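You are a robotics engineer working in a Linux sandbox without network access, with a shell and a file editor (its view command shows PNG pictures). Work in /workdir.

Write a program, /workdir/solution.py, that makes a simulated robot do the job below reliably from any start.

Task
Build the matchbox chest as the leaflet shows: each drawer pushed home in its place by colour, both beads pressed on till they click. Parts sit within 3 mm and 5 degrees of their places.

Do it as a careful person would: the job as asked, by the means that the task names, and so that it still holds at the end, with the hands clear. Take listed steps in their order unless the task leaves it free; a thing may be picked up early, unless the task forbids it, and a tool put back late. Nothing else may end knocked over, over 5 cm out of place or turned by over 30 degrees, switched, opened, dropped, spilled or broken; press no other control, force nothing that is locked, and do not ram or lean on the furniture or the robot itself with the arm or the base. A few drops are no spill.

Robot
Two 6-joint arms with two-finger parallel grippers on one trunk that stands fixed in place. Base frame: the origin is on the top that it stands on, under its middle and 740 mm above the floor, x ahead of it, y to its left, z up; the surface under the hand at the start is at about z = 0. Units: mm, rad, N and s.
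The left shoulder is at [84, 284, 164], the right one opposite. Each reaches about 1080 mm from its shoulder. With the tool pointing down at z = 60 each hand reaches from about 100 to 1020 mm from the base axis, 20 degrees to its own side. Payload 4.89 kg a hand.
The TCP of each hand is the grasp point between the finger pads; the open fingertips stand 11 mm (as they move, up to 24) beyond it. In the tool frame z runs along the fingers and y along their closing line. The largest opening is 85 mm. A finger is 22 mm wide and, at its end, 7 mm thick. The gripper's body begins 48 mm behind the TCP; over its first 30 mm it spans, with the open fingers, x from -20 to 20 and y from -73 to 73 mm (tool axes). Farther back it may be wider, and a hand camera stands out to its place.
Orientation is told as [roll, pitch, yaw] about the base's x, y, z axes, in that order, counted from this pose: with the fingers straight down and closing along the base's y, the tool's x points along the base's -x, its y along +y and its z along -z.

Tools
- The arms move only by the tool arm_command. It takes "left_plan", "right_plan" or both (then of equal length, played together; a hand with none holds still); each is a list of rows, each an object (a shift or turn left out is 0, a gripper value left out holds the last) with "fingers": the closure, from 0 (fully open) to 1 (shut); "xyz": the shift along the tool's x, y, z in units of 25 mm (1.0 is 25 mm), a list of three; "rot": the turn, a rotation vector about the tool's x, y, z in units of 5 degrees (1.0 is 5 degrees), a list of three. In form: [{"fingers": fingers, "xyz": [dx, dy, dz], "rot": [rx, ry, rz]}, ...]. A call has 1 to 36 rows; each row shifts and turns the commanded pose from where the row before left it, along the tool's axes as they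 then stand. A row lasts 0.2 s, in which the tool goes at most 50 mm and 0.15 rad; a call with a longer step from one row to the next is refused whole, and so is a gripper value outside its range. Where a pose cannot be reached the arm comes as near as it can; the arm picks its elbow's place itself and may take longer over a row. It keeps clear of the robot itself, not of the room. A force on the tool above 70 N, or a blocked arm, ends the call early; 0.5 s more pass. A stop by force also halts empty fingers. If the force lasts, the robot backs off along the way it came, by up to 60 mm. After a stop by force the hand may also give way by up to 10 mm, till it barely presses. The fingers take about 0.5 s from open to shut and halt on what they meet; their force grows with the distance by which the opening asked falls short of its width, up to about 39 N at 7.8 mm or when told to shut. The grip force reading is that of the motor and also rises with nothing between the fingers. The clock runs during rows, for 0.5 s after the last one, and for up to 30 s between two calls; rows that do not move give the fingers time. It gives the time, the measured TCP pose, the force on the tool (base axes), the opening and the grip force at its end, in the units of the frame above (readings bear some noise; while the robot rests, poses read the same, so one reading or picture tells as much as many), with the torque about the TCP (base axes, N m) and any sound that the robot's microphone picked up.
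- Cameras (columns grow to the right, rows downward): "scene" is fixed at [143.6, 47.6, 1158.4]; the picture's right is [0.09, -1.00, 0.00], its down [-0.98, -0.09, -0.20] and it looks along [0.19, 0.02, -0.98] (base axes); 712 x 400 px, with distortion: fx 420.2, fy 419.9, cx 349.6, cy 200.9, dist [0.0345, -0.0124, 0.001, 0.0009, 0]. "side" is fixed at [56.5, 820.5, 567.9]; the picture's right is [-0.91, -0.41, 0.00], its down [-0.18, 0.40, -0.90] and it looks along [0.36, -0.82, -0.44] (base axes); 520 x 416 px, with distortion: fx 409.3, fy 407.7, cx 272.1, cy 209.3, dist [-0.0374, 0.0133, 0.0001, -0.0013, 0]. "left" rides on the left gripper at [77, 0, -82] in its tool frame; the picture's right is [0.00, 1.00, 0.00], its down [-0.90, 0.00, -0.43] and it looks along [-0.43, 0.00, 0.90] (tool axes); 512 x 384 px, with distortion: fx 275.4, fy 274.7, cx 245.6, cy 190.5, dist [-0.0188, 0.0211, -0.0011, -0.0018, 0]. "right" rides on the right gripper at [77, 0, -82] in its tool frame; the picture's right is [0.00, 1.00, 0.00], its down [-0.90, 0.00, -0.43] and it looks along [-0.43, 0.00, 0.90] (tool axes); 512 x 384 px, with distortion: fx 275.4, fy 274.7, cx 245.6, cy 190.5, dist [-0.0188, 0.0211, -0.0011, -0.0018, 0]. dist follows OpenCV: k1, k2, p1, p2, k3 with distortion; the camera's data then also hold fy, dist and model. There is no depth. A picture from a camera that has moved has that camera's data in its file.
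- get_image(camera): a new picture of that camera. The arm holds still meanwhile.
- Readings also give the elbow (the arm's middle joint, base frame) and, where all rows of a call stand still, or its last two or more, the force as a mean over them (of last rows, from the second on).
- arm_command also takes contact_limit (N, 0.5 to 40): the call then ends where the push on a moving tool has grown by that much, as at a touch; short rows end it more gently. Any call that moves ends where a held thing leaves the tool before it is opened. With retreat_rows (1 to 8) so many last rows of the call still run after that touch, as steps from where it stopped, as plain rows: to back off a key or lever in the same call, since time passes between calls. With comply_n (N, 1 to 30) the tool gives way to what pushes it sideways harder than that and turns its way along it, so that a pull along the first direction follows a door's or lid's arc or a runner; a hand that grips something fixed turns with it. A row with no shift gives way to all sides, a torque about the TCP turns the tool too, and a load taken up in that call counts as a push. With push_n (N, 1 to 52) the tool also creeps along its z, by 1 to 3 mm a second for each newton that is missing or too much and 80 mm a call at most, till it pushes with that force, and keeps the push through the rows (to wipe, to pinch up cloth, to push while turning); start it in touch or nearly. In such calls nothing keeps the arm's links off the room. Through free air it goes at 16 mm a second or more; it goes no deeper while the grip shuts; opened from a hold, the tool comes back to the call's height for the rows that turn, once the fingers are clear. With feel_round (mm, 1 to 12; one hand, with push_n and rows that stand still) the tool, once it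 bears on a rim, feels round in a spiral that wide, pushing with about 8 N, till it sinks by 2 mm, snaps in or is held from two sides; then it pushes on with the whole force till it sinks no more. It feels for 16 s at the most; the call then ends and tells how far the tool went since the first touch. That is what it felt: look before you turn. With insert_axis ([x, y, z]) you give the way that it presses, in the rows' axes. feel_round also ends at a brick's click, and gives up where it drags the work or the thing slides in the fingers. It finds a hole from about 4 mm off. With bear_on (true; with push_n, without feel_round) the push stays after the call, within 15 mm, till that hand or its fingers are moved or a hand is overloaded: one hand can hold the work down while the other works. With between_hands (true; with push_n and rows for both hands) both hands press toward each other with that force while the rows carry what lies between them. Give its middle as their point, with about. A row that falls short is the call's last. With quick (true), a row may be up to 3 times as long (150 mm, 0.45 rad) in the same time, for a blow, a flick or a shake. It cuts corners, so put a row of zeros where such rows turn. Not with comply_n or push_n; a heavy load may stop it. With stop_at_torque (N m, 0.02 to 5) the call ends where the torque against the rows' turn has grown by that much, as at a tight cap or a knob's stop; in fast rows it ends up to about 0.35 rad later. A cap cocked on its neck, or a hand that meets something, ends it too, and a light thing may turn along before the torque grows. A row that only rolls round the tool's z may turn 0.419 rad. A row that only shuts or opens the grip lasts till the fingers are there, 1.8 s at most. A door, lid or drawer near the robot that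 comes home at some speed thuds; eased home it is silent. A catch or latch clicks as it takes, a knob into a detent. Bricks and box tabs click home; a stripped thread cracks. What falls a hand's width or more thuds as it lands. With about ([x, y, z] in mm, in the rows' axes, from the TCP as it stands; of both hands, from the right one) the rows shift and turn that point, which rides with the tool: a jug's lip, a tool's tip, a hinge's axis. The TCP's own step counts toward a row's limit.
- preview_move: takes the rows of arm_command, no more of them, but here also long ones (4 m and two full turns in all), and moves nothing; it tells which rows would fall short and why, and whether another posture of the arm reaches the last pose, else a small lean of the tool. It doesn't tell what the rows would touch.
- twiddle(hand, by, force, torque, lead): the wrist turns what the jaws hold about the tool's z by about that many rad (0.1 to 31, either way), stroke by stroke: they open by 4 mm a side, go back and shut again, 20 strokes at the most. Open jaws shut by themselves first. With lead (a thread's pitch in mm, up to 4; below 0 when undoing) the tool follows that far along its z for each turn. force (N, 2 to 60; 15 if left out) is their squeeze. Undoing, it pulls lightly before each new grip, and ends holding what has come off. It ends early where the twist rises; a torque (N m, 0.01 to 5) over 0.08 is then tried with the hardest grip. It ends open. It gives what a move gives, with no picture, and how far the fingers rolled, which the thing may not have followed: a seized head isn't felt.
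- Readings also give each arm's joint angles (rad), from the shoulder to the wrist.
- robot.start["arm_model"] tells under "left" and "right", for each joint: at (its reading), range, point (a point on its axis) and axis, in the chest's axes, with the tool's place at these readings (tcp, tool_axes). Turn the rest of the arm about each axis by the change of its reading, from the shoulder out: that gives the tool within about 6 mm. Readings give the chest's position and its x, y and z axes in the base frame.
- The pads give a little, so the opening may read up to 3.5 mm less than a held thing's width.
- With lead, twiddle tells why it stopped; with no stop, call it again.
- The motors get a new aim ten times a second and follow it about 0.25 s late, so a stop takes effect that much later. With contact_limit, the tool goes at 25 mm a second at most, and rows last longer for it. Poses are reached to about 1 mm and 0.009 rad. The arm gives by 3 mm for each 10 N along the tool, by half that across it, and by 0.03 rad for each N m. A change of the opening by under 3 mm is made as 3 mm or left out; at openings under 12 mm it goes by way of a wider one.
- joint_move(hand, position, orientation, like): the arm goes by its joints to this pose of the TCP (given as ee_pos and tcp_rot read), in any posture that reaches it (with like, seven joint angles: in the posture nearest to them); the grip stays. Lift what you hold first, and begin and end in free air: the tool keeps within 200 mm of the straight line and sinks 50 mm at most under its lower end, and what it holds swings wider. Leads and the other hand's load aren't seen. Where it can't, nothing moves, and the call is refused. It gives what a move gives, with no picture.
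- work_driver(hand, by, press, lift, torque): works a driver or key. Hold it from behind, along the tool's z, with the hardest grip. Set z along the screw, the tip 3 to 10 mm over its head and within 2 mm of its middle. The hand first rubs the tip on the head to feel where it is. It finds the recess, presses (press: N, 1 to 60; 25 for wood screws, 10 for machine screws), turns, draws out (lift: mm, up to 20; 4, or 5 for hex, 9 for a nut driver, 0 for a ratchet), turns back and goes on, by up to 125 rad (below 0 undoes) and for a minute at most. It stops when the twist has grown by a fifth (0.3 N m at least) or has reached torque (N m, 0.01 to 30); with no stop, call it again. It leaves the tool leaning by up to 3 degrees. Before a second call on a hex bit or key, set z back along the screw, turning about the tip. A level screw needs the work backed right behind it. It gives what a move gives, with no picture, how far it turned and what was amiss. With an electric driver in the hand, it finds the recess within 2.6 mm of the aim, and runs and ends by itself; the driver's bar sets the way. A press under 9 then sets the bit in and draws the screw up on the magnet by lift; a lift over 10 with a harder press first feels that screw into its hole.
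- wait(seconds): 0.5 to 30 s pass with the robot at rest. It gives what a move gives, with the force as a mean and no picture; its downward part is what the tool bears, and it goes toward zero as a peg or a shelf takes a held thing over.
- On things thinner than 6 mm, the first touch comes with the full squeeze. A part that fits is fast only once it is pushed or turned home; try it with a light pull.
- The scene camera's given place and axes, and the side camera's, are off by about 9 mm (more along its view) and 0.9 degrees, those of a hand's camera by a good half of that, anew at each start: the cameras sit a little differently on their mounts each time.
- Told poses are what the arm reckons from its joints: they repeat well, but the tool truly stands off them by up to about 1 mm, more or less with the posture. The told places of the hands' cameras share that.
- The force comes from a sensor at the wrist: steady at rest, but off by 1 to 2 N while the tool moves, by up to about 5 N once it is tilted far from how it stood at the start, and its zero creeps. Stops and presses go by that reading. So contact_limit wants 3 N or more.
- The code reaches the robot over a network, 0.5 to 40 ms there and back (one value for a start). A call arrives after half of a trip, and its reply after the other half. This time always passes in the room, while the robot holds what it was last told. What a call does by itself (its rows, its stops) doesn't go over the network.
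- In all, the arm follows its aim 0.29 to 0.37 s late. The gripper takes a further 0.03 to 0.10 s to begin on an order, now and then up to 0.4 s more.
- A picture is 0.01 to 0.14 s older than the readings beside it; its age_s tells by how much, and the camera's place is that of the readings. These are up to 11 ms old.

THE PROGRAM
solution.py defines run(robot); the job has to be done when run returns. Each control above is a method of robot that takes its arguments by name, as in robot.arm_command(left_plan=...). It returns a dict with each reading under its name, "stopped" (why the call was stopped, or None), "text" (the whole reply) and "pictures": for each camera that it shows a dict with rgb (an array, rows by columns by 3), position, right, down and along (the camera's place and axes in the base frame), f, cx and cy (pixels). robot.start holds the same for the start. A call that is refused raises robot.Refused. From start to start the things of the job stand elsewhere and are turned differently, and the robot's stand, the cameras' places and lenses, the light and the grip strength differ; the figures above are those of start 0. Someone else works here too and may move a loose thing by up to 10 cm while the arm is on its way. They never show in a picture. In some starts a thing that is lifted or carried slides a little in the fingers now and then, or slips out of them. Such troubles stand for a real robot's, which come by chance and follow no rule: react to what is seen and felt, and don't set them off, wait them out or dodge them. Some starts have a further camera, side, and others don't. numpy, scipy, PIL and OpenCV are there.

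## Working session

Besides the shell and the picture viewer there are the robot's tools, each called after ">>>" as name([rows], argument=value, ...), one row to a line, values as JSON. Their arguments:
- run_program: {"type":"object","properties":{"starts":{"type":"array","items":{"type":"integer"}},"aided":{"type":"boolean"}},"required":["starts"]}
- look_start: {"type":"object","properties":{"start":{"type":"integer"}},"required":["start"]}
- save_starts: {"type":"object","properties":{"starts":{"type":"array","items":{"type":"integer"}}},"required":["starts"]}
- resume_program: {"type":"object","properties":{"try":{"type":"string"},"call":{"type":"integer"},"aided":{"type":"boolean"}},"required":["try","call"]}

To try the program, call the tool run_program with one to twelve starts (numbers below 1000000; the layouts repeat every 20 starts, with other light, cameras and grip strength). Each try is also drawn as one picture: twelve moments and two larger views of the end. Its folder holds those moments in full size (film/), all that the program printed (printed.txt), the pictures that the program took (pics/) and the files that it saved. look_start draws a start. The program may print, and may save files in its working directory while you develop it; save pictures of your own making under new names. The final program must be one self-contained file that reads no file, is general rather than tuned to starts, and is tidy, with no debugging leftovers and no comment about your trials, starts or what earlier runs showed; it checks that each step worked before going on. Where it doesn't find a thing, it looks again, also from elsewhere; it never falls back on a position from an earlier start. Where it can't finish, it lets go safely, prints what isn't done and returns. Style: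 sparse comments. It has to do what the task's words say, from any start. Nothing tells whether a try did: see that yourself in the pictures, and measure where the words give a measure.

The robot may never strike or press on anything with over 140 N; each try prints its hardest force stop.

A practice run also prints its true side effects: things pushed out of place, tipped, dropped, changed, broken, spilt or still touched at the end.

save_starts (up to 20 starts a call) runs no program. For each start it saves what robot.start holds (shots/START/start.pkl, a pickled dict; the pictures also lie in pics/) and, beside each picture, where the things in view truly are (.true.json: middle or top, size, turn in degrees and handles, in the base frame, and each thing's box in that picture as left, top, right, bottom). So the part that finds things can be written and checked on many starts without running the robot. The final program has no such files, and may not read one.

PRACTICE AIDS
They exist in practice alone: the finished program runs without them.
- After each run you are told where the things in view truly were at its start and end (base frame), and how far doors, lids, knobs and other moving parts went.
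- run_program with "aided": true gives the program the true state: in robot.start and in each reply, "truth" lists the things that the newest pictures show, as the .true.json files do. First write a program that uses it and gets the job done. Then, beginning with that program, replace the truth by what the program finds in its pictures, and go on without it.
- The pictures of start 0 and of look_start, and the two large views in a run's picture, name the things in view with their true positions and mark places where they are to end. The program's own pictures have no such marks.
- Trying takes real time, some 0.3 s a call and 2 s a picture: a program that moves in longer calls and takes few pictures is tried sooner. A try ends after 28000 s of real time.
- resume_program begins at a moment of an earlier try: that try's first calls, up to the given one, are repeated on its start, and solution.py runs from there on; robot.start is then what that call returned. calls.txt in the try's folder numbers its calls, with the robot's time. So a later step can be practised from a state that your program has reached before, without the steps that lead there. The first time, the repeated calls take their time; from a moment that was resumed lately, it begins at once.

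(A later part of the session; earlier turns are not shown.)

```bash
cd /workdir && wc -l src/*.py && cat mk.sh ed.py && cat src/a_geo.py src/b_parts.py
```

```text
  159 src/a_geo.py
   99 src/b_parts.py
  305 src/c_vision.py
  162 src/d_world.py
   58 src/dev_collect.py
  235 src/e_arm.py
   59 src/f_grips.py
  645 src/g_task.py
   58 src/z_dev.py
 1780 total
#!/bin/bash
cd /workdir
if [ "$1" = final ]; then cat src/[a-g]_*.py | grep -v '#DEV' > solution.py; else cat src/[a-g]_*.py src/z_dev.py > solution.py; fi
python3 -c "import solution" && wc -l solution.py
def sub(f,a,b,n=1):
    s=open('/workdir/src/'+f).read();assert s.count(a)>=1,(f,a);assert n==0 or s.count(a)==n,(f,a,s.count(a));open('/workdir/src/'+f,'w').write(s.replace(a,b))
def between(f,a,b,new):
    s=open('/workdir/src/'+f).read();i=s.index(a);j=s.index(b,i) if b else len(s);open('/workdir/src/'+f,'w').write(s[:i]+new+s[j:])
A,B,C,D,E_,F,G='a_geo.py','b_parts.py','c_vision.py','d_world.py','e_arm.py','f_grips.py','g_task.py'
"""Build the matchbox chest: three storeys, top, beads, crest, then the drawers by colour.

Units are mm and degrees. A pose is a 4 x 4 matrix in the base frame. Every part has the axes
that it takes in the finished chest: x to the back, y to the left, z up, origin under its middle.
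"""
from collections import Counter, namedtuple
from contextlib import suppress
from functools import lru_cache
from itertools import combinations, islice, product
from types import SimpleNamespace

import cv2
import numpy as np
from scipy.optimize import least_squares, linprog
from scipy.spatial import ConvexHull, KDTree
from scipy.spatial.transform import Rotation


# ---------------------------------------------------------------- poses and solids

DOWN = np.diag([-1.0, 1.0, -1.0])
inv = np.linalg.inv
norm = np.linalg.norm


def pose(p=(0, 0, 0), R=None):
    T = np.eye(4)
    T[:3, 3] = p
    if R is not None:
        T[:3, :3] = R
    return T


def shift(x=0.0, y=0.0, z=0.0):
    return pose((x, y, z))


def turn(axis, angle):
    return pose(R=Rotation.from_euler(axis, angle, degrees=True).as_matrix())


def twist(x):
    """Pose from a shift and a rotation vector."""
    return pose(x[:3], Rotation.from_rotvec(x[3:], degrees=True).as_matrix())


def apply(T, points):
    return np.asarray(points, float) @ T[:3, :3].T + T[:3, 3]


def tool_pose(p, yaw, lean=0.0, roll=0.0):
    """Fingers down, camera on the -x side; lean tips the hand towards its camera."""
    return pose(p, Rotation.from_euler("ZXY", [yaw, roll, -lean], degrees=True).as_matrix() @ DOWN)


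def tool_angles(T):
    yaw, roll, lean = Rotation.from_matrix(T[:3, :3] @ DOWN).as_euler("ZXY", degrees=True)
    return np.array([yaw, -lean, roll])


def turn_between(A, B):
    """Rotation vector (rad, in A's axes) that takes A to B."""
    return Rotation.from_matrix(A[:3, :3].T @ B[:3, :3]).as_rotvec()


def gap(A, B):
    return norm(A[:3, 3] - B[:3, 3]), np.degrees(norm(turn_between(A, B)))


def heading(T):
    return np.degrees(np.arctan2(T[1, 0] - T[0, 1], T[0, 0] + T[1, 1]))


def wrap(angle):
    return (angle + 180) % 360 - 180


def along(a, b, step):
    n = max(1, int(round(norm(b - a) / step)))
    return a + np.outer((np.arange(n) + 0.5) / n, b - a)


class Solid:
    """Convex hull of some points, with its planes and its edges."""

    def __init__(self, points):
        points = np.asarray(points, float)
        hull = ConvexHull(points)
        self.corners = points[hull.vertices]
        self.planes = np.unique(hull.equations.round(6), axis=0)
        self.edges = []
        for i, neighbours in enumerate(hull.neighbors):
            for k, j in enumerate(neighbours):
                first, second = hull.equations[[i, j], :3]
                if i < j and first @ second < 0.9999:
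                    self.edges.append((*points[np.delete(hull.simplices[i], k)], first, second))
        self.facets = points[hull.simplices]

    def distance(self, points):
        """Lower bound of the distance, negative inside."""
        return (points @ self.planes[:, :3].T + self.planes[:, 3]).max(-1)

    def hides(self, points, eye, margin):
        depth = points @ self.planes[:, :3].T + self.planes[:, 3] - margin
        rate = (eye - points) @ self.planes[:, :3].T + 1e-9
        enter = np.where(rate < 0, -depth / rate, 0).max(1)
        leave = np.where(rate > 0, -depth / rate, 1).min(1)
        return enter < leave

    def skin(self, step):
        """Points about step apart all over the surface."""
        points = []
        for a, b, c in self.facets:
            n = int(2 * max(norm(b - a), norm(c - a), norm(c - b)) / step) + 1
            i, j = np.triu_indices(n + 1)
            points.append(a + np.outer(i / n, b - a) + np.outer(1 - j / n, c - a))
        points = np.vstack(points)
        _, first = np.unique(np.floor(points / step), axis=0, return_index=True)
        return np.vstack([self.corners, points[first]])


def box(x, y, z):
    """Each side is a half width or a (from, to) pair."""
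    return Solid(list(product(*[(-s, s) if np.isscalar(s) else s for s in (x, y, z)])))


def lathe(profile, y=0.0, n=16):
    angles = np.arange(n) * 2 * np.pi / n
    return Solid([(r * np.cos(a), y + r * np.sin(a), z) for r, z in profile for a in angles])


def tip_length(opening):
    """How far the fingertips stand beyond the TCP."""
    return np.interp(opening, [0, 21, 42, 53, 64, 75, 85], [24.2, 24.3, 22.5, 20.6, 18.1, 14.9, 11.2])


@lru_cache(None)
def finger_solids(opening):
    half, tip = opening / 2, tip_length(opening)
    solids = [Solid([(a * x, b * y, z) for a in (-1, 1) for b in (-1, 1)
                     for x, y, z in ((15, 16, -48), (20, 24, -60), (20, 24, -101))])]
    for s in (-1, 1):
        outlines = (
            (11, [(half, tip), (half + 7, tip), (half, tip - 38), (half + 7, tip - 38)]),
            (8, [(half + 7, tip - 5), (half + 12, tip - 6), (half + 14, tip - 38), (half + 7, tip - 38)]),
            (14, [(half + 1, tip - 37), (half + 15, tip - 37), (half + 34, tip - 46), (half + 34, tip - 58),
                  (half + 3, tip - 58)]),
            (20, [(half + 1, tip - 43), (half + 15, tip - 40), (half + 18, tip - 50), (5, -66), (5, -90), (30, -90)]),
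            (15, [(half + 20, tip - 46), (half + 34, tip - 46), (half / 3 + 58, -92), (30, -92)]),
        )
        solids += [Solid([(x, s * y, z) for x in (-w, w) for y, z in outline]) for w, outline in outlines]
    return solids


@lru_cache(None)
def hand_skin(opening):
    camera = Solid([(x, y, z) for y in (-17, 17) for x, z in ((62, -90), (89, -79), (102, -103), (76, -117), (38, -126))])
    bulk = [camera, box((-55, -28), 20, (-118, -82)), lathe([(39, -101), (39, -190)]), lathe([(55, -190), (55, -300)])]
    return np.vstack([s.skin(5) for s in finger_solids(opening)] + [s.skin(step) for s, step in zip(bulk, (6, 8, 12, 20))])


# ---------------------------------------------------------------- the kit

BOARD_TOP = 12.0
POST_Y, POST_TOP = 57.5, 112.0
BAY_Y = 25.0
LEAFLET_ROWS = (("blue", "green"), ("red", "blue"), ("green", "red"))  # bottom up, left then right
X, Y, Z = np.eye(3)
RING = np.c_[np.cos(np.arange(12) * np.pi / 6), np.sin(np.arange(12) * np.pi / 6), np.zeros(12)]


def window(centre, normal, across, width, height):
    """A rectangular hole in a face, as its outline and the face's normal."""
    up = np.cross(normal, across)
    return np.array([centre + a * across * width / 2 + b * up * height / 2
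                     for a, b in ((-1, -1), (1, -1), (1, 1), (-1, 1))]), normal


def post_holes(height):
    return [window(y * Y + z * Z, n, X, 7.7, 7.7) for y in (-POST_Y, POST_Y) for z, n in ((0, -Z), (height, Z))]


def cues(dark, light, normal, sign=1):
    """Pairs of places that tell one side from another: the first is darker (sign 1) or it is not (-1)."""
    return [(*a, *b, *normal, sign) for a, b in zip(*np.broadcast_arrays(dark, light))]


class Shape:
    """Solids with their colour (None: the part's own), holes in the first one, and the ways to rest.

    Each of these, upright first, has one footprint: an axis, the tips about it, and a step of yaw.
    """

    def __init__(self, pieces, holes=(), cues=(), rests=(), step=4.0):
        self.solids = [solid for solid, _ in pieces]
        self.colours = [colour for _, colour in pieces]
        self.cues = np.reshape(cues, (-1, 10))
        self.rests = [[turn("z", yaw) @ turn(axis, tip) for tip in tips for yaw in range(0, 360, spin)]
                      for axis, tips, spin in rests]
        self.lies = [turn(axis, tip) for axis, tips, _ in rests for tip in tips]
        self.skin = np.vstack([solid.skin(step) for solid in self.solids])
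        self.corners = np.vstack([solid.corners for solid in self.solids])
        self.middle = (self.solids[0].corners.min(0) + self.solids[0].corners.max(0)) / 2
        self.radius = norm(self.corners - self.middle, axis=1).max()
        rows = []
        for k, solid in enumerate(self.solids):
            for a, b, first, second in solid.edges:
                rows += [(*p, *(b - a) / norm(b - a), *first, *second, *(first + second), k, 0)
                         for p in along(a, b, step)]
        for outline, normal in holes:
            for a, b in zip(outline, np.roll(outline, -1, 0)):
                inward = outline.mean(0) - (a + b) / 2
                trim = (b - a) * (0.12 if norm(b - a) < 10 else 0.04)
                rows += [(*p, *(b - a) / norm(b - a), *normal, *normal, *inward / norm(inward), 0, 1)
                         for p in along(a + trim, b - trim, min(step, norm(b - a) / 4))]
        rows = np.array(rows)
        self.point, self.tangent, self.first, self.second, self.outward = np.split(rows[:, :15], 5, axis=1)
        self.piece, self.hole = rows[:, 15].astype(int), rows[:, 16] > 0
        self.sharp = (self.first * self.second).sum(1) < 0.3


POST = [(3.1, 12), (3.1, POST_TOP - 3), (2.2, POST_TOP - 0.9), (0.8, POST_TOP)]
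PLINTH = Shape([(box(37, 74, (0, 12)), None), (lathe(POST, -POST_Y), "wood"), (lathe(POST, POST_Y), "wood")],
               rests=[("x", [0], 360)])

BAYS = np.array([(29, y, 20.5) for y in (-43, -37, -31, -19, -13, -7, 7, 13, 19, 31, 37, 43)])
PILLARS = np.sign(BAYS) * (29, 57, 19)
STOREY = Shape([(box(29, 66, (0, 27)), None)],
               post_holes(27) + [window(-29 * X + y * Y + 13.5 * Z, -X, Y, 47.6, 22.2) for y in (-BAY_Y, BAY_Y)],
               cues(BAYS - 58 * X, PILLARS - 58 * X, -X) + cues(BAYS, PILLARS, X, -1),
               [("x", [0], 180), ("y", [90, -90], 360)])

SLOT = np.array([(18, y, 9) for y in range(-10, 11, 4)])
TOP = Shape([(box(29.5, 72, (0, 9)), None)], post_holes(9) + [window(18 * X + 9 * Z, Z, X, 5.6, 30.6)],
            cues(SLOT, SLOT - 8 * X, Z) + cues(SLOT - 36 * X, SLOT - 28 * X, Z, -1), [("x", [0], 180)])

GABLE = Solid([(x, s * y, z) for x in (-2.6, 2.6) for s in (-1, 1) for y, z in ((36, 8), (36, 12.5), (9, 40))])
CREST = Shape([(GABLE, None), (box(2.5, 14.5, (0, 8)), None)], rests=[("x", [0], 360), ("y", [90], 180)], step=2.5)

BEAD = Shape([(lathe([(6.2, 0), (8, 2.2), (8, 11.5), (4, 16)], n=20), None)], [(3.3 * RING[::2], -Z)],
             rests=[("y", [0], 360), ("y", [90, 139], 6), ("y", [180], 360)], step=2.5)

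KNOB = Solid([(x, r * c, 10 + r * s) for c, s, _ in RING for x, r in ((-31, 2), (-33, 4.4), (-35.5, 4.4), (-37.3, 1.5))])
DRAWER = Shape([(box((-27, 26.6), 23.2, (0, 20)), None), (KNOB, "yellow")], [window(20 * Z, Z, X, 48.2, 42)],
               cues([(-34, y, 11) for y in (-16, -13, 13, 16)], 1.2 * RING[::3] + (-34, 0, 11), 0 * Z),
               [("x", [0], 90), ("x", [90, -90], 180), ("y", [90], 360), ("x", [180], 90)], 3.0)
KNOB_ALONE = Shape([(KNOB, "yellow")], step=1.5)


class Part:
    def __init__(self, name, shape, colour, T=None):
        self.name, self.shape, self.colour, self.T = name, shape, colour, T
        self.placed, self.tries = False, 0
        self.tumbled = False  # it may lie any way up

    @property
    def middle(self):
        return apply(self.T, self.shape.middle)
```

```bash
cd /workdir && cat src/c_vision.py src/d_world.py
```

```text
# ---------------------------------------------------------------- seeing

HUES = {"red": (-15, 11), "brown": (12, 27), "wood": (26, 64), "warm": (-10, 45), "green": (80, 165), "blue": (195, 250)}
LEEWAY = np.array([1, 1, 1, 0.25, 0.25, 0.25])  # of a told camera pose


def sample(image, pixels):
    return cv2.remap(image, np.ascontiguousarray(pixels, np.float32), None, cv2.INTER_LINEAR, borderMode=cv2.BORDER_REPLICATE)


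def ramp(value, zero, one):
    return np.clip((value - zero) / (one - zero), 0, 1)


class Camera:
    """How a hand's camera differs from what is told of it."""

    def __init__(self):
        self.correction = np.eye(4)
        self.cast = np.ones(3, np.float32)


class View:
    def __init__(self, picture, camera, tool, opening):
        self.rgb, self.camera, self.tool = picture["rgb"], camera, tool
        self.fingers = finger_solids(int(round(opening)))
        self.focal = np.array([picture["f"], picture.get("fy", picture["f"])])
        self.centre = np.array([picture["cx"], picture["cy"]])
        self.dist = np.array(picture.get("dist", np.zeros(5)), float)
        u, _, v = np.linalg.svd(np.array([picture["right"], picture["down"], picture["along"]]).T)
        self.told = pose(picture["position"], u @ v)
        self.signals = {}

    @property
    def eye(self):
        return self.told @ self.camera.correction

    def project(self, points):
        """Pixels of the points, and whether they lie in the picture."""
        local = apply(inv(self.eye), points)
        x, y = np.clip(np.moveaxis(local[..., :2] / np.maximum(local[..., 2:], 1), -1, 0), -1.3, 1.3)
        k1, k2, p1, p2, k3 = self.dist
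        r = x * x + y * y
        radial = 1 + r * (k1 + r * (k2 + r * k3))
        pixels = np.stack([x * radial + 2 * p1 * x * y + p2 * (r + 2 * x * x),
                           y * radial + 2 * p2 * x * y + p1 * (r + 2 * y * y)], -1) * self.focal + self.centre
        size = np.array(self.rgb.shape[1::-1])
        return pixels, (abs(pixels - size / 2) < size / 2 - 6).all(-1) & (local[..., 2] > 20)

    def rays(self, pixels):
        """Directions through the pixels, in the camera's axes."""
        K = np.c_[np.diag([*self.focal, 0])[:, :2], [*self.centre, 1]]
        flat = cv2.undistortPoints(np.asarray(pixels, float).reshape(-1, 1, 2), K, self.dist)[:, 0]
        return np.c_[flat, np.ones(len(flat))]

    def hidden(self, points, others=(), margin=1.0):
        """Which points lie behind the fingers or behind other parts."""
        eye = self.eye[:3, 3]
        sight = points.mean(0) - eye
        reach = norm(points - points.mean(0), axis=1).max()
        groups = [(self.fingers, self.tool, margin)]
        for other in others:
            t = np.clip((other.middle - eye) @ sight / (sight @ sight), 0, 1)
            if norm(eye + t * sight - other.middle) < other.shape.radius + reach:
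                groups.append((other.shape.solids, other.T, -0.6))
        result = np.zeros(len(points), bool)
        for solids, T, grown in groups:
            local, source = apply(inv(T), points), apply(inv(T), eye)
            for solid in solids:
                result |= solid.hides(local, source, grown)
        return result

    def open_sky(self):
        """Small picture that is 0 on the fingers."""
        if "sky" not in self.signals:
            h, w = self.rgb.shape[:2]
            grid = np.stack(np.meshgrid(np.arange(0, w, 8), np.arange(0, h, 8)), -1)
            free = ~self.hidden(apply(self.eye, 300 * self.rays(grid)), margin=2.5)
            self.signals["sky"] = free.reshape(grid.shape[:2]).astype(np.float32)
        return self.signals["sky"]

    def signal(self, colour):
        """How strongly each pixel shows the colour: 0 on grey and on other hues."""
        if colour not in self.signals:
            rgb = self.rgb.astype(np.float32) / self.camera.cast
            hue, saturation, _ = cv2.split(cv2.cvtColor(cv2.GaussianBlur(rgb, (0, 0), 0.8), cv2.COLOR_RGB2HSV))
            hue = (hue + 60) % 360 - 60
            if colour == "yellow":
                match = ramp(hue, 32, 38) * ramp(hue, 75, 65) * ramp(hue + 40 * saturation, 56, 63)
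            else:
                low, high = HUES[colour]
                match = ramp(hue, low - 3, low + 3) * ramp(hue, high + 3, high - 3)
            self.signals[colour] = (rgb.max(2) * match * ramp(saturation, 0.07, 0.2)).astype(np.float32)
        return self.signals[colour]


def calibrate(camera, views):
    """Find the camera's colour cast and its true place on the hand; give the points that this triangulates."""
    pixels = np.vstack([cv2.blur(v.rgb, (3, 3))[130::4, ::4].reshape(-1, 3) for v in views]).astype(np.float32)
    pixels = pixels[pixels.mean(1) > 35]
    camera.cast = np.median(pixels / pixels.mean(1, keepdims=True), 0)

    sift = cv2.SIFT_create(3000, contrastThreshold=0.012, enable_precise_upscale=True)
    features = []
    for view in views:
        free = cv2.resize(view.open_sky(), view.rgb.shape[1::-1]) > 0.99
        keys, descriptors = sift.detectAndCompute(cv2.cvtColor(view.rgb, cv2.COLOR_RGB2GRAY), free.astype(np.uint8))
        features.append((view.rays([k.pt for k in keys]), descriptors, [k.size for k in keys]))
    pairs = []
    for i, j in combinations(range(len(views)), 2):
        for m, n in cv2.BFMatcher().knnMatch(features[i][1], features[j][1], k=2):
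            if m.distance < 0.75 * n.distance and features[i][2][m.queryIdx] < 8:
                pairs.append((i, j, *features[i][0][m.queryIdx], *features[j][0][m.trainIdx]))
    pairs = np.array(pairs)
    told = np.array([v.told for v in views])

    def triangulate(x, pairs):
        """x: the camera's correction, then each view's own small error."""
        A, B = (told @ [twist(x[:6] + own * LEEWAY) for own in x[6:].reshape(-1, 6)])[pairs[:, :2].T.astype(int)]
        a, b = (np.einsum("nij,nj->ni", C[:, :3, :3], ray) for C, ray in ((A, pairs[:, 2:5]), (B, pairs[:, 5:])))
        base, across = B[:, :3, 3] - A[:, :3, 3], np.cross(a, b)
        slopes = [np.einsum("nji,nj->ni", C[:, :3, :2], np.cross(base, ray)) for C, ray in ((A, b), (B, a))]
        miss = views[0].focal[0] * (across * base).sum(1) / norm(np.hstack(slopes), axis=1)
        depth = (np.cross(base, b) * across).sum(1) / (across * across).sum(1)
        return miss, A[:, :3, 3] + a * depth[:, None], depth

    x = np.zeros(6 + 6 * len(views))
    for limit, scale, prior in ((20, 5, 1e4), (15, 3, 1e4), (8, 2, 1e4), *((5, s, 1) for s in np.geomspace(2, 0.4, 6))):
        miss, points, depth = triangulate(x, pairs)
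        good = (abs(miss) < limit) & (depth > 100) & (points[:, 2] > -60) & (points[:, 2] < 300)
        miss, points = miss[good], points[good]
        J = np.stack([triangulate(x + step, pairs[good])[0] - miss for step in 0.01 * np.eye(len(x))], 1) / 0.01
        weight = 1 / (1 + (miss / scale) ** 2) ** 2
        stiffness = np.where(np.arange(len(x)) < 6, 1e-3, prior)
        x -= np.linalg.solve(J.T @ (J * weight[:, None]) + np.diag(stiffness), J.T @ (weight * miss) + stiffness * x)
    camera.correction = twist(x[:6])
    return points[abs(miss) < 0.5]


def in_sight(part, T, view, others, points, pieces):
    """Which of these points of the part lie in the picture with nothing before them."""
    shape, eye = part.shape, apply(inv(T), view.eye[:3, 3])
    seen = view.project(apply(T, points))[1]
    for k, solid in enumerate(shape.solids if len(shape.solids) > 1 else ()):
        seen &= (pieces == k) | ~solid.hides(points, eye, 0.7)
    return seen & ~view.hidden(apply(T, points), others) if seen.any() else seen


def visible_edges(part, T, view, others):
    """The edge points worth measuring in this view, and the way from each to its darker side."""
    shape = part.shape
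    sight = apply(inv(T), view.eye[:3, 3]) - shape.point
    sight /= norm(sight, axis=1, keepdims=True)
    swap = (shape.second @ T[2, :3] > shape.first @ T[2, :3])[:, None]
    upper, lower = np.where(swap, shape.second, shape.first), np.where(swap, shape.first, shape.second)
    a, b = (sight * upper).sum(1), (sight * lower).sum(1)
    outline = (a * b < 0) & (~shape.sharp | (np.maximum(a, b) > 0.28))
    crease = shape.sharp & (upper @ T[2, :3] > 0.6) & (a > 0.28) & (b > 0)
    chosen = np.flatnonzero(np.where(shape.hole, a > 0.3, outline | crease) & (abs((sight * shape.tangent).sum(1)) < 0.95))
    chosen = chosen[in_sight(part, T, view, others, shape.point[chosen], shape.piece[chosen])]
    for other in others if part.placed else ():
        if other.placed and other.shape in (STOREY, TOP):
            chosen = chosen[other.shape.solids[0].distance(apply(inv(other.T) @ T, shape.point[chosen])) > 1.5]
    return chosen, np.where(crease[:, None], lower - upper, shape.outward)[chosen]


def measure_edges(part, T, view, chosen, outward, reach):
    """For each edge point: pixels to the edge seen, its contrast, and pixels per mm of a shift."""
    shape = part.shape
    points = apply(T, shape.point[chosen])
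    pixels = view.project(points)[0]
    slope = np.stack([view.project(points + 0.1 * axis)[0] - pixels for axis in (X, Y, Z)], -1) * 10
    tangent = np.einsum("nij,nj->ni", slope, shape.tangent[chosen] @ T[:3, :3].T)
    tangent /= norm(tangent, axis=1, keepdims=True)
    normal = tangent[:, ::-1] * (1, -1)
    gradient = np.einsum("ni,nij->nj", normal, slope)
    sign = np.sign((gradient * (outward @ T[:3, :3].T)).sum(1))[:, None]
    normal, gradient = normal * sign, gradient * sign

    span = int(2 * max(2.0, reach * np.median(norm(gradient, axis=1))))
    steps = np.arange(-span - 8, span + 9) / 2
    lines = [pixels[:, None] + steps[:, None] * normal[:, None] + side * tangent[:, None] for side in (-1.2, 0, 1.2)]
    strength = np.zeros(lines[0].shape[:2], np.float32)
    for k in np.unique(shape.piece[chosen]):
        rows = shape.piece[chosen] == k
        strength[rows] = sum(sample(view.signal(shape.colours[k] or part.colour), line[rows]) for line in lines) / 3
    mean = cv2.blur(strength, (5, 1))
    inside, outside = mean[:, 5:-11], mean[:, 11:-5]
    contrast = (inside - outside) / (inside + outside + 35)
    best = (contrast * (1 - 0.5 * (steps[8:-8] / steps[-9]) ** 2)).argmax(1)
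    rows = np.arange(len(chosen))[:, None]

    profile = sum(sample(view.rgb, line).astype(np.float32) for line in lines)[rows, best[:, None] + np.arange(17)]
    jump = profile[:, 2:6].mean(1) - profile[:, 11:15].mean(1)
    fall = np.maximum(np.einsum("nkc,nc->nk", profile[:, 2:-4] - profile[:, 4:-2], jump), 0)
    fall = np.maximum(fall - 0.5 * fall.max(1, keepdims=True), 0) + 1e-6
    offset = steps[8 + best] + fall @ np.arange(-5, 6) / 2 / fall.sum(1)
    return offset, contrast[rows[:, 0], best], gradient


def fit(part, T, views, others, reaches, give, riders=()):
    """Move the part from T, by about `give` (its own axes), till its edges lie on those in the views.

    Riders move with it and count as well. Gives the pose and the share of the edges that were found.
    """
    anchor, middle, share = T, shift(*part.shape.middle), 0.0
    members = [(part, shift())] + [(rider, inv(part.T) @ rider.T) for rider in riders]
    stiffness = np.diag(1 / np.array(give, float) ** 2)
    for reach in reaches:
        found = []
        for view, (member, place) in product(views, members):
            chosen, outward = visible_edges(member, T @ place, view, [other for other in others if other is not member])
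            if len(chosen) > 4:
                offset, contrast, gradient = measure_edges(member, T @ place, view, chosen, outward, reach)
                gradient = gradient @ T[:3, :3]
                lever = np.radians(np.cross(apply(place, member.shape.point[chosen]) - part.shape.middle, gradient))
                found.append(np.c_[offset, ramp(contrast, 0.1, 0.35), gradient, lever])
        if sum(map(len, found)) < 15:
            return T, 0.0
        found = np.vstack(found)
        offset, trust, J = found[:, 0], found[:, 1], found[:, 2:]
        moved = inv(anchor @ middle) @ T @ middle
        moved = np.r_[moved[:3, 3], np.degrees(turn_between(np.eye(4), moved))]
        step = np.zeros(6)
        for scale in np.geomspace(max(1.0, reach * np.median(norm(J[:, :3], axis=1))), max(0.5, reach / 5), 6):
            weight = trust / (1 + ((offset - J @ step) / scale) ** 2) / max(1.0, scale) ** 2 / 2
            step = np.linalg.solve(J.T @ (J * weight[:, None]) + stiffness, J.T @ (weight * offset) - stiffness @ moved)
        T = T @ middle @ twist(step) @ inv(middle)
        share = np.mean(trust * np.exp(-((offset - J @ step) / 1.2) ** 2))
    return T, share


def cues_in_sight(part, T, view, others):
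    cues, piece = part.shape.cues, len(part.shape.solids) - 1
    sight = apply(inv(T), view.eye[:3, 3]) - cues[:, :3]
    facing = (sight * cues[:, 6:9]).sum(1) >= 0.45 * norm(sight, axis=1) * norm(cues[:, 6:9], axis=1)
    return cues[facing & in_sight(part, T, view, others, cues[:, :3], piece) & in_sight(part, T, view, others, cues[:, 3:6], piece)]


def evidence(part, T, views, others=()):
    """From -1 to 1: do the views show the part this way round? 0 where they can't tell."""
    votes = [np.zeros(6)]
    for view in views:
        seen = cues_in_sight(part, T, view, others)
        if len(seen):
            signal = view.signal(part.shape.colours[-1] or part.colour)
            dark, light = sample(signal, view.project(apply(T, [seen[:, :3], seen[:, 3:6]]))[0]) + 10
            votes.append(seen[:, 9] * (2 * ramp(dark / light, 0.75, 0.45) - 1))
    return np.concatenate(votes).mean()


def bore_seen(centre, axes, views, others):
    """For each way that a bead's axis may point, how plainly the views show the dark bore at its foot."""
    across = np.cross(axes, (0.01, 0.02, 1))
    across /= norm(across, axis=1, keepdims=True)
    disc = RING[:, :1] * across[:, None] + RING[:, 1:2] * np.cross(axes, across)[:, None]
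    mouths, votes = centre - 8 * axes, np.zeros(len(axes))
    for view in views:
        red, sight = view.rgb[..., 0].astype(np.float32) + 1, centre - view.eye[:3, 3]
        dark, light = (sample(red, view.project(mouths[:, None] + r * disc)[0]) for r in (1.6, 4.9))
        facing = ramp(axes @ sight / norm(sight), 0.2, 0.4) * ~view.hidden(mouths, others)
        votes += facing * ramp(dark.mean(1) / np.percentile(light, 25, axis=1), 0.9, 0.4)
    return votes


def fit_bead(part, T, views, others):
    """A bead's outline tells where it lies, its bore how it is tipped; with no bore in sight it stands upright."""
    T, share = fit(part, shift(*apply(T, BEAD.middle) - BEAD.middle), views, others, (7, 3, 1.5), (5, 5, 5, 0.01, 0.01, 0.01))
    centre, turns = apply(T, BEAD.middle), np.vstack(BEAD.rests[1:])
    votes = bore_seen(centre, turns[:, :3, 2], views, others)
    dbg('bore', round(votes.max(), 2))  #DEV
    if votes.max() < 0.45:
        return T, share
    tipped = shift(*centre) @ turns[votes.argmax()] @ shift(*-BEAD.middle)
    T, tipped_share = fit(part, tipped, views, others, (3, 1.5), (3, 3, 3, 0.01, 0.01, 0.01))
    return T, max(share, tipped_share)


def plan_view(colour, views, cells):
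    """For each cell, the share of the views in which it shows the colour."""
    votes, seen = np.zeros((2, *cells.shape[:2]), np.float32)
    for view in views:
        pixels, inside = view.project(cells)
        inside &= sample(view.open_sky(), pixels / 8) > 0.99
        votes += inside * ramp(sample(view.signal(colour), pixels), 12, 35)
        seen += inside
    return votes / np.maximum(seen, 1.5)


def footprints(share, outline, cell):
    """Cells and turns at which the outline matches the plan view, the best first."""
    size = int((norm(outline, axis=1).max() + 13) / cell)
    grid = np.stack(np.mgrid[-size:size + 1, -size:size + 1], -1) * cell
    planes = ConvexHull(outline).equations
    yaws = np.arange(0, 180, 6 if size * cell > 33 else 180)
    matches = []
    for yaw in yaws:
        distance = (grid @ turn("z", yaw)[:2, :2] @ planes[:, :2].T + planes[:, 2]).max(-1)
        body, rim = np.clip(-distance, -2, 2) + 2, np.maximum(distance - 2, 0) * (distance < 12)
        matches.append(cv2.filter2D(share, -1, body / body.sum() - 0.7 * rim / rim.sum(), borderType=cv2.BORDER_CONSTANT))
    best, which = np.max(matches, 0), np.argmax(matches, 0)
    peaks = np.argwhere((best == cv2.dilate(best, np.ones((13, 13)))) & (best > 0.3))
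    return [(i, j, yaws[which[i, j]]) for i, j in sorted(peaks, key=lambda p: -best[tuple(p)])]


# ---------------------------------------------------------------- what stands where

BASES = {"left": np.array([60.0, 420.0]), "right": np.array([60.0, -420.0])}
TRUNK = Shape([(box((-60, 82), 58, (0, 118)), None), (box((-30, 45), 32, (0, 700)), None)], step=50)
PEDESTAL = Shape([(lathe([(78, 0), (78, 240)]), None)], step=50)
BOARD = Shape([(box((-165, 135), 420, (-BOARD_TOP, 0)), None)], step=50)  # these about the plinth
CRADLE = Shape([(box(45, 82, (0, 9)), None)], step=50)
STAND = Shape([(box(10, 22.5, (0, 8)), None)], step=50)
STAND_PLACE = shift(-105, 345)
BESIDE_BOARD = Shape([(box((-175, -35), (-700, -495), (-12, 18)), None), (box((-400, -190), (-700, -530), (-12, 85)), None)], step=50)
FOUND, SURE = 0.5, 0.75
TOUCHY = 1.3  # a hand may come this much nearer to the board or the table than to other things


def separation(points, things, limit=30.0):
    """Distance from the points to the things, if under the limit."""
    least, low, high = limit, points.min(0) - limit, points.max(0) + limit
    for thing in things:
        corners = apply(thing.T, thing.shape.corners)
        first, last = corners.min(0), corners.max(0)
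        if (first < high).all() and (last > low).all():
            near = apply(inv(thing.T), points[((points > first - limit) & (points < last + limit)).all(1)])
            for solid in thing.shape.solids if len(near) else ():
                least = min(least, solid.distance(near).min() + TOUCHY * (thing.shape is BOARD))
    return least


class World:
    def __init__(self):
        self.plinth = Part("plinth", PLINTH, "brown")
        self.storeys = [Part("storey", STOREY, "wood") for _ in LEAFLET_ROWS]
        self.top = Part("top", TOP, "brown")
        self.crest = Part("crest", CREST, "warm")
        self.beads = [Part("bead", BEAD, "yellow") for _ in range(2)]
        self.drawers = [Part(f"{colour} drawer", DRAWER, colour) for row in LEAFLET_ROWS for colour in row]
        self.loose = [*self.storeys, self.top, *self.drawers, *self.beads, self.crest]
        self.robot = [Part("trunk", TRUNK, None, shift())] + [Part("arm", PEDESTAL, None, shift(*p)) for p in BASES.values()]
        self.fixed = []
        self.board = None
        self.leaflet = np.array([0, 0, 0, -1000.0])

    def lay_out(self, cloud):
        """Place the board about the plinth, and the leaflet by the points seen behind it."""
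        plinth = self.plinth
        if plinth.T[0, 0] < 0:
            plinth.T = plinth.T @ turn("z", 180)
        plinth.placed = True
        self.board = shift(*plinth.T[:2, 3], BOARD_TOP) @ turn("z", heading(plinth.T))
        self.fixed = [Part("board", shape, None, self.board) for shape in (BOARD, CRADLE, BESIDE_BOARD)]
        self.fixed.append(Part("stand", STAND, None, self.board @ STAND_PLACE))
        back = plinth.T[0, 3] + 140
        cloud = cloud[(cloud[:, 0] > back) & (cloud[:, 0] < back + 190) & (cloud[:, 2] > 25) & (cloud[:, 2] < 260)]
        b, c, a = 0, 0, back + 10
        if len(cloud) > 100:
            b, c, a = least_squares(lambda x: cloud[:, 1:] @ x[:2] + x[2] - cloud[:, 0], [0, 0.5, a], loss="cauchy", f_scale=2).x
        self.leaflet = np.array([1, -b, -c, -a]) / norm([1, b, c])

    def others(self, part=None):
        return [other for other in (self.plinth, *self.loose) if other is not part and other.T is not None]

    def stack(self):
        return [part for part in self.others() if part.placed and part.shape in (PLINTH, STOREY, TOP)]

    def clearance(self, points, obstacles, limit=30.0):
        """Distance from the points to the table, the leaflet and the obstacles, if under the limit."""
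        leaflet = -(points @ self.leaflet[:3] + self.leaflet[3]) - 3
        if self.board is not None:
            leaflet = np.maximum(leaflet, abs(points[:, 1] - self.board[1, 3]) - 260)
        return min(points[:, 2].min() + TOUCHY, leaflet.min(), separation(points, obstacles, limit))

    def covered(self, part, points, margin=0.0):
        """Which points lie over or under the part's body."""
        level = np.concatenate([points[..., :2], np.full_like(points[..., :1], part.middle[2])], -1)
        return part.shape.solids[0].distance(apply(inv(part.T), level)) < margin

    def ground(self, points, others):
        """Height of what a thing would rest on at these points."""
        if self.board is None:
            return np.full(points.shape[:-1], BOARD_TOP)
        height = BOARD_TOP * self.covered(self.fixed[0], points)
        for other in others:
            if other.shape in (PLINTH, STOREY, TOP):
                top = apply(other.T, other.shape.solids[0].corners)[:, 2].max()
                height = np.maximum(height, top * self.covered(other, points, 0 if other.shape is PLINTH else -4))
        return height

    def open_ground(self, points, wide):
        """Which points lie where a part may be: on or by the board, or anywhere on the table round it."""
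        if self.board is None:
            return (abs(points[..., 1]) < 300) & (points[..., 0] < 560)
        x, y, _ = np.moveaxis(apply(inv(self.board), points), -1, 0)
        if not wide:
            return (abs(y) < 465) & (x < 190)
        free = (abs(y) > 240) | (points @ self.leaflet[:3] + self.leaflet[3] < 0)
        for solid in BESIDE_BOARD.solids:
            free &= solid.distance(np.stack([x, y, 0 * x], -1)) > 0
        return free

    def rest(self, shape, xy, turned, others=()):
        """Pose of the shape when it lies at xy, turned so; over a step it tips."""
        T = shift(*xy) @ turned @ shift(*-shape.middle)
        points = apply(T, shape.skin)
        ground = self.ground(points, others)
        lift, tip = (ground - points[:, 2]).max(), np.zeros(3)
        if np.ptp(ground) > 0 and shape is not BEAD:
            levers = np.c_[np.ones(len(points)), points[:, :2] - xy]
            lift, a, b = linprog([1, 0, 0], -levers, points[:, 2] - ground, bounds=[(None, None), (-.4, .4), (-.4, .4)]).x
            tip = np.array([b, -a, 0])
        return pose((*xy, lift), Rotation.from_rotvec(tip).as_matrix()) @ turned @ shift(*-shape.middle)

    def best_of(self, part, guesses, views, give=(8, 8, 3, 5, 5, 10)):
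        """Fit the part from each guess; give the best score and its pose."""
        others = self.others(part)
        spot = apply(guesses[0], [part.shape.middle])
        views = [v for v in views if v.project(spot)[1][0] and not v.hidden(spot)[0]]
        views = sorted(views, key=lambda v: norm(v.eye[:3, 3] - spot))[:7]
        trials = []
        for guess in guesses:
            if part.shape is BEAD:
                T, share = fit_bead(part, guess, views, others)
            else:
                T, share = fit(part, guess, views, others, (7, 3, 1.5), give)
            upside_down = part.shape is DRAWER and T[2, 2] < -0.5
            trials.append((share + 0.2 * evidence(part, T, views, others) - 0.15 * upside_down, T))
        dbg('best', part.name, sorted([round(t[0], 2) for t in trials])[::-1][:4])  #DEV
        return max(trials, key=lambda trial: trial[0])

    def find(self, part, views, tumbled=False):
        """Search the views for the part; sets its pose, or None."""
        part.T, cell, others, shape = None, 2.5, self.others(part), part.shape
        if shape is CREST:
            score, T = self.best_of(part, [self.board @ STAND_PLACE @ shift(z=1)], views, (2, 2, 1, 2, 2, 2))
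            if score > 0.35:
                part.T = T
                return True
        cells = np.moveaxis(np.mgrid[60:700:cell, -760:640:cell, :1], 0, -1)[:, :, 0]
        supports = others if tumbled else ()
        ground = self.ground(cells, supports)
        free = self.open_ground(cells, tumbled)
        for other in others:
            if other.colour == part.colour or shape is CREST and not other.placed:
                free &= ~self.covered(other, cells, 4)
        places = []
        for turns in shape.rests if tumbled and shape is not BEAD else shape.rests[:1]:
            body = apply(turns[0], shape.solids[0].corners - shape.middle)
            cells[..., 2] = ground - apply(turns[0], shape.corners - shape.middle)[:, 2].min()
            share = plan_view(part.colour, views, cells) * free
            places += [(cells[i, j, :2], yaw, turns) for i, j, yaw in footprints(share, body[:, :2], cell)[:3]]
        best = FOUND
        for nudge in ((0, 0), (6, 0), (-6, 0), (0, 6), (0, -6)):
            for xy, yaw, turns in places:
                guesses = [self.rest(shape, xy + nudge, turn("z", yaw) @ turned, supports) for turned in turns]
                score, T = self.best_of(part, guesses, views)
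                if score > best and all(norm(apply(T, shape.middle) - other.middle) > 12 for other in others):
                    best, part.T = score + 0.05, T
                if best > SURE:
                    break
            if part.T is not None:
                return True
        return False
```

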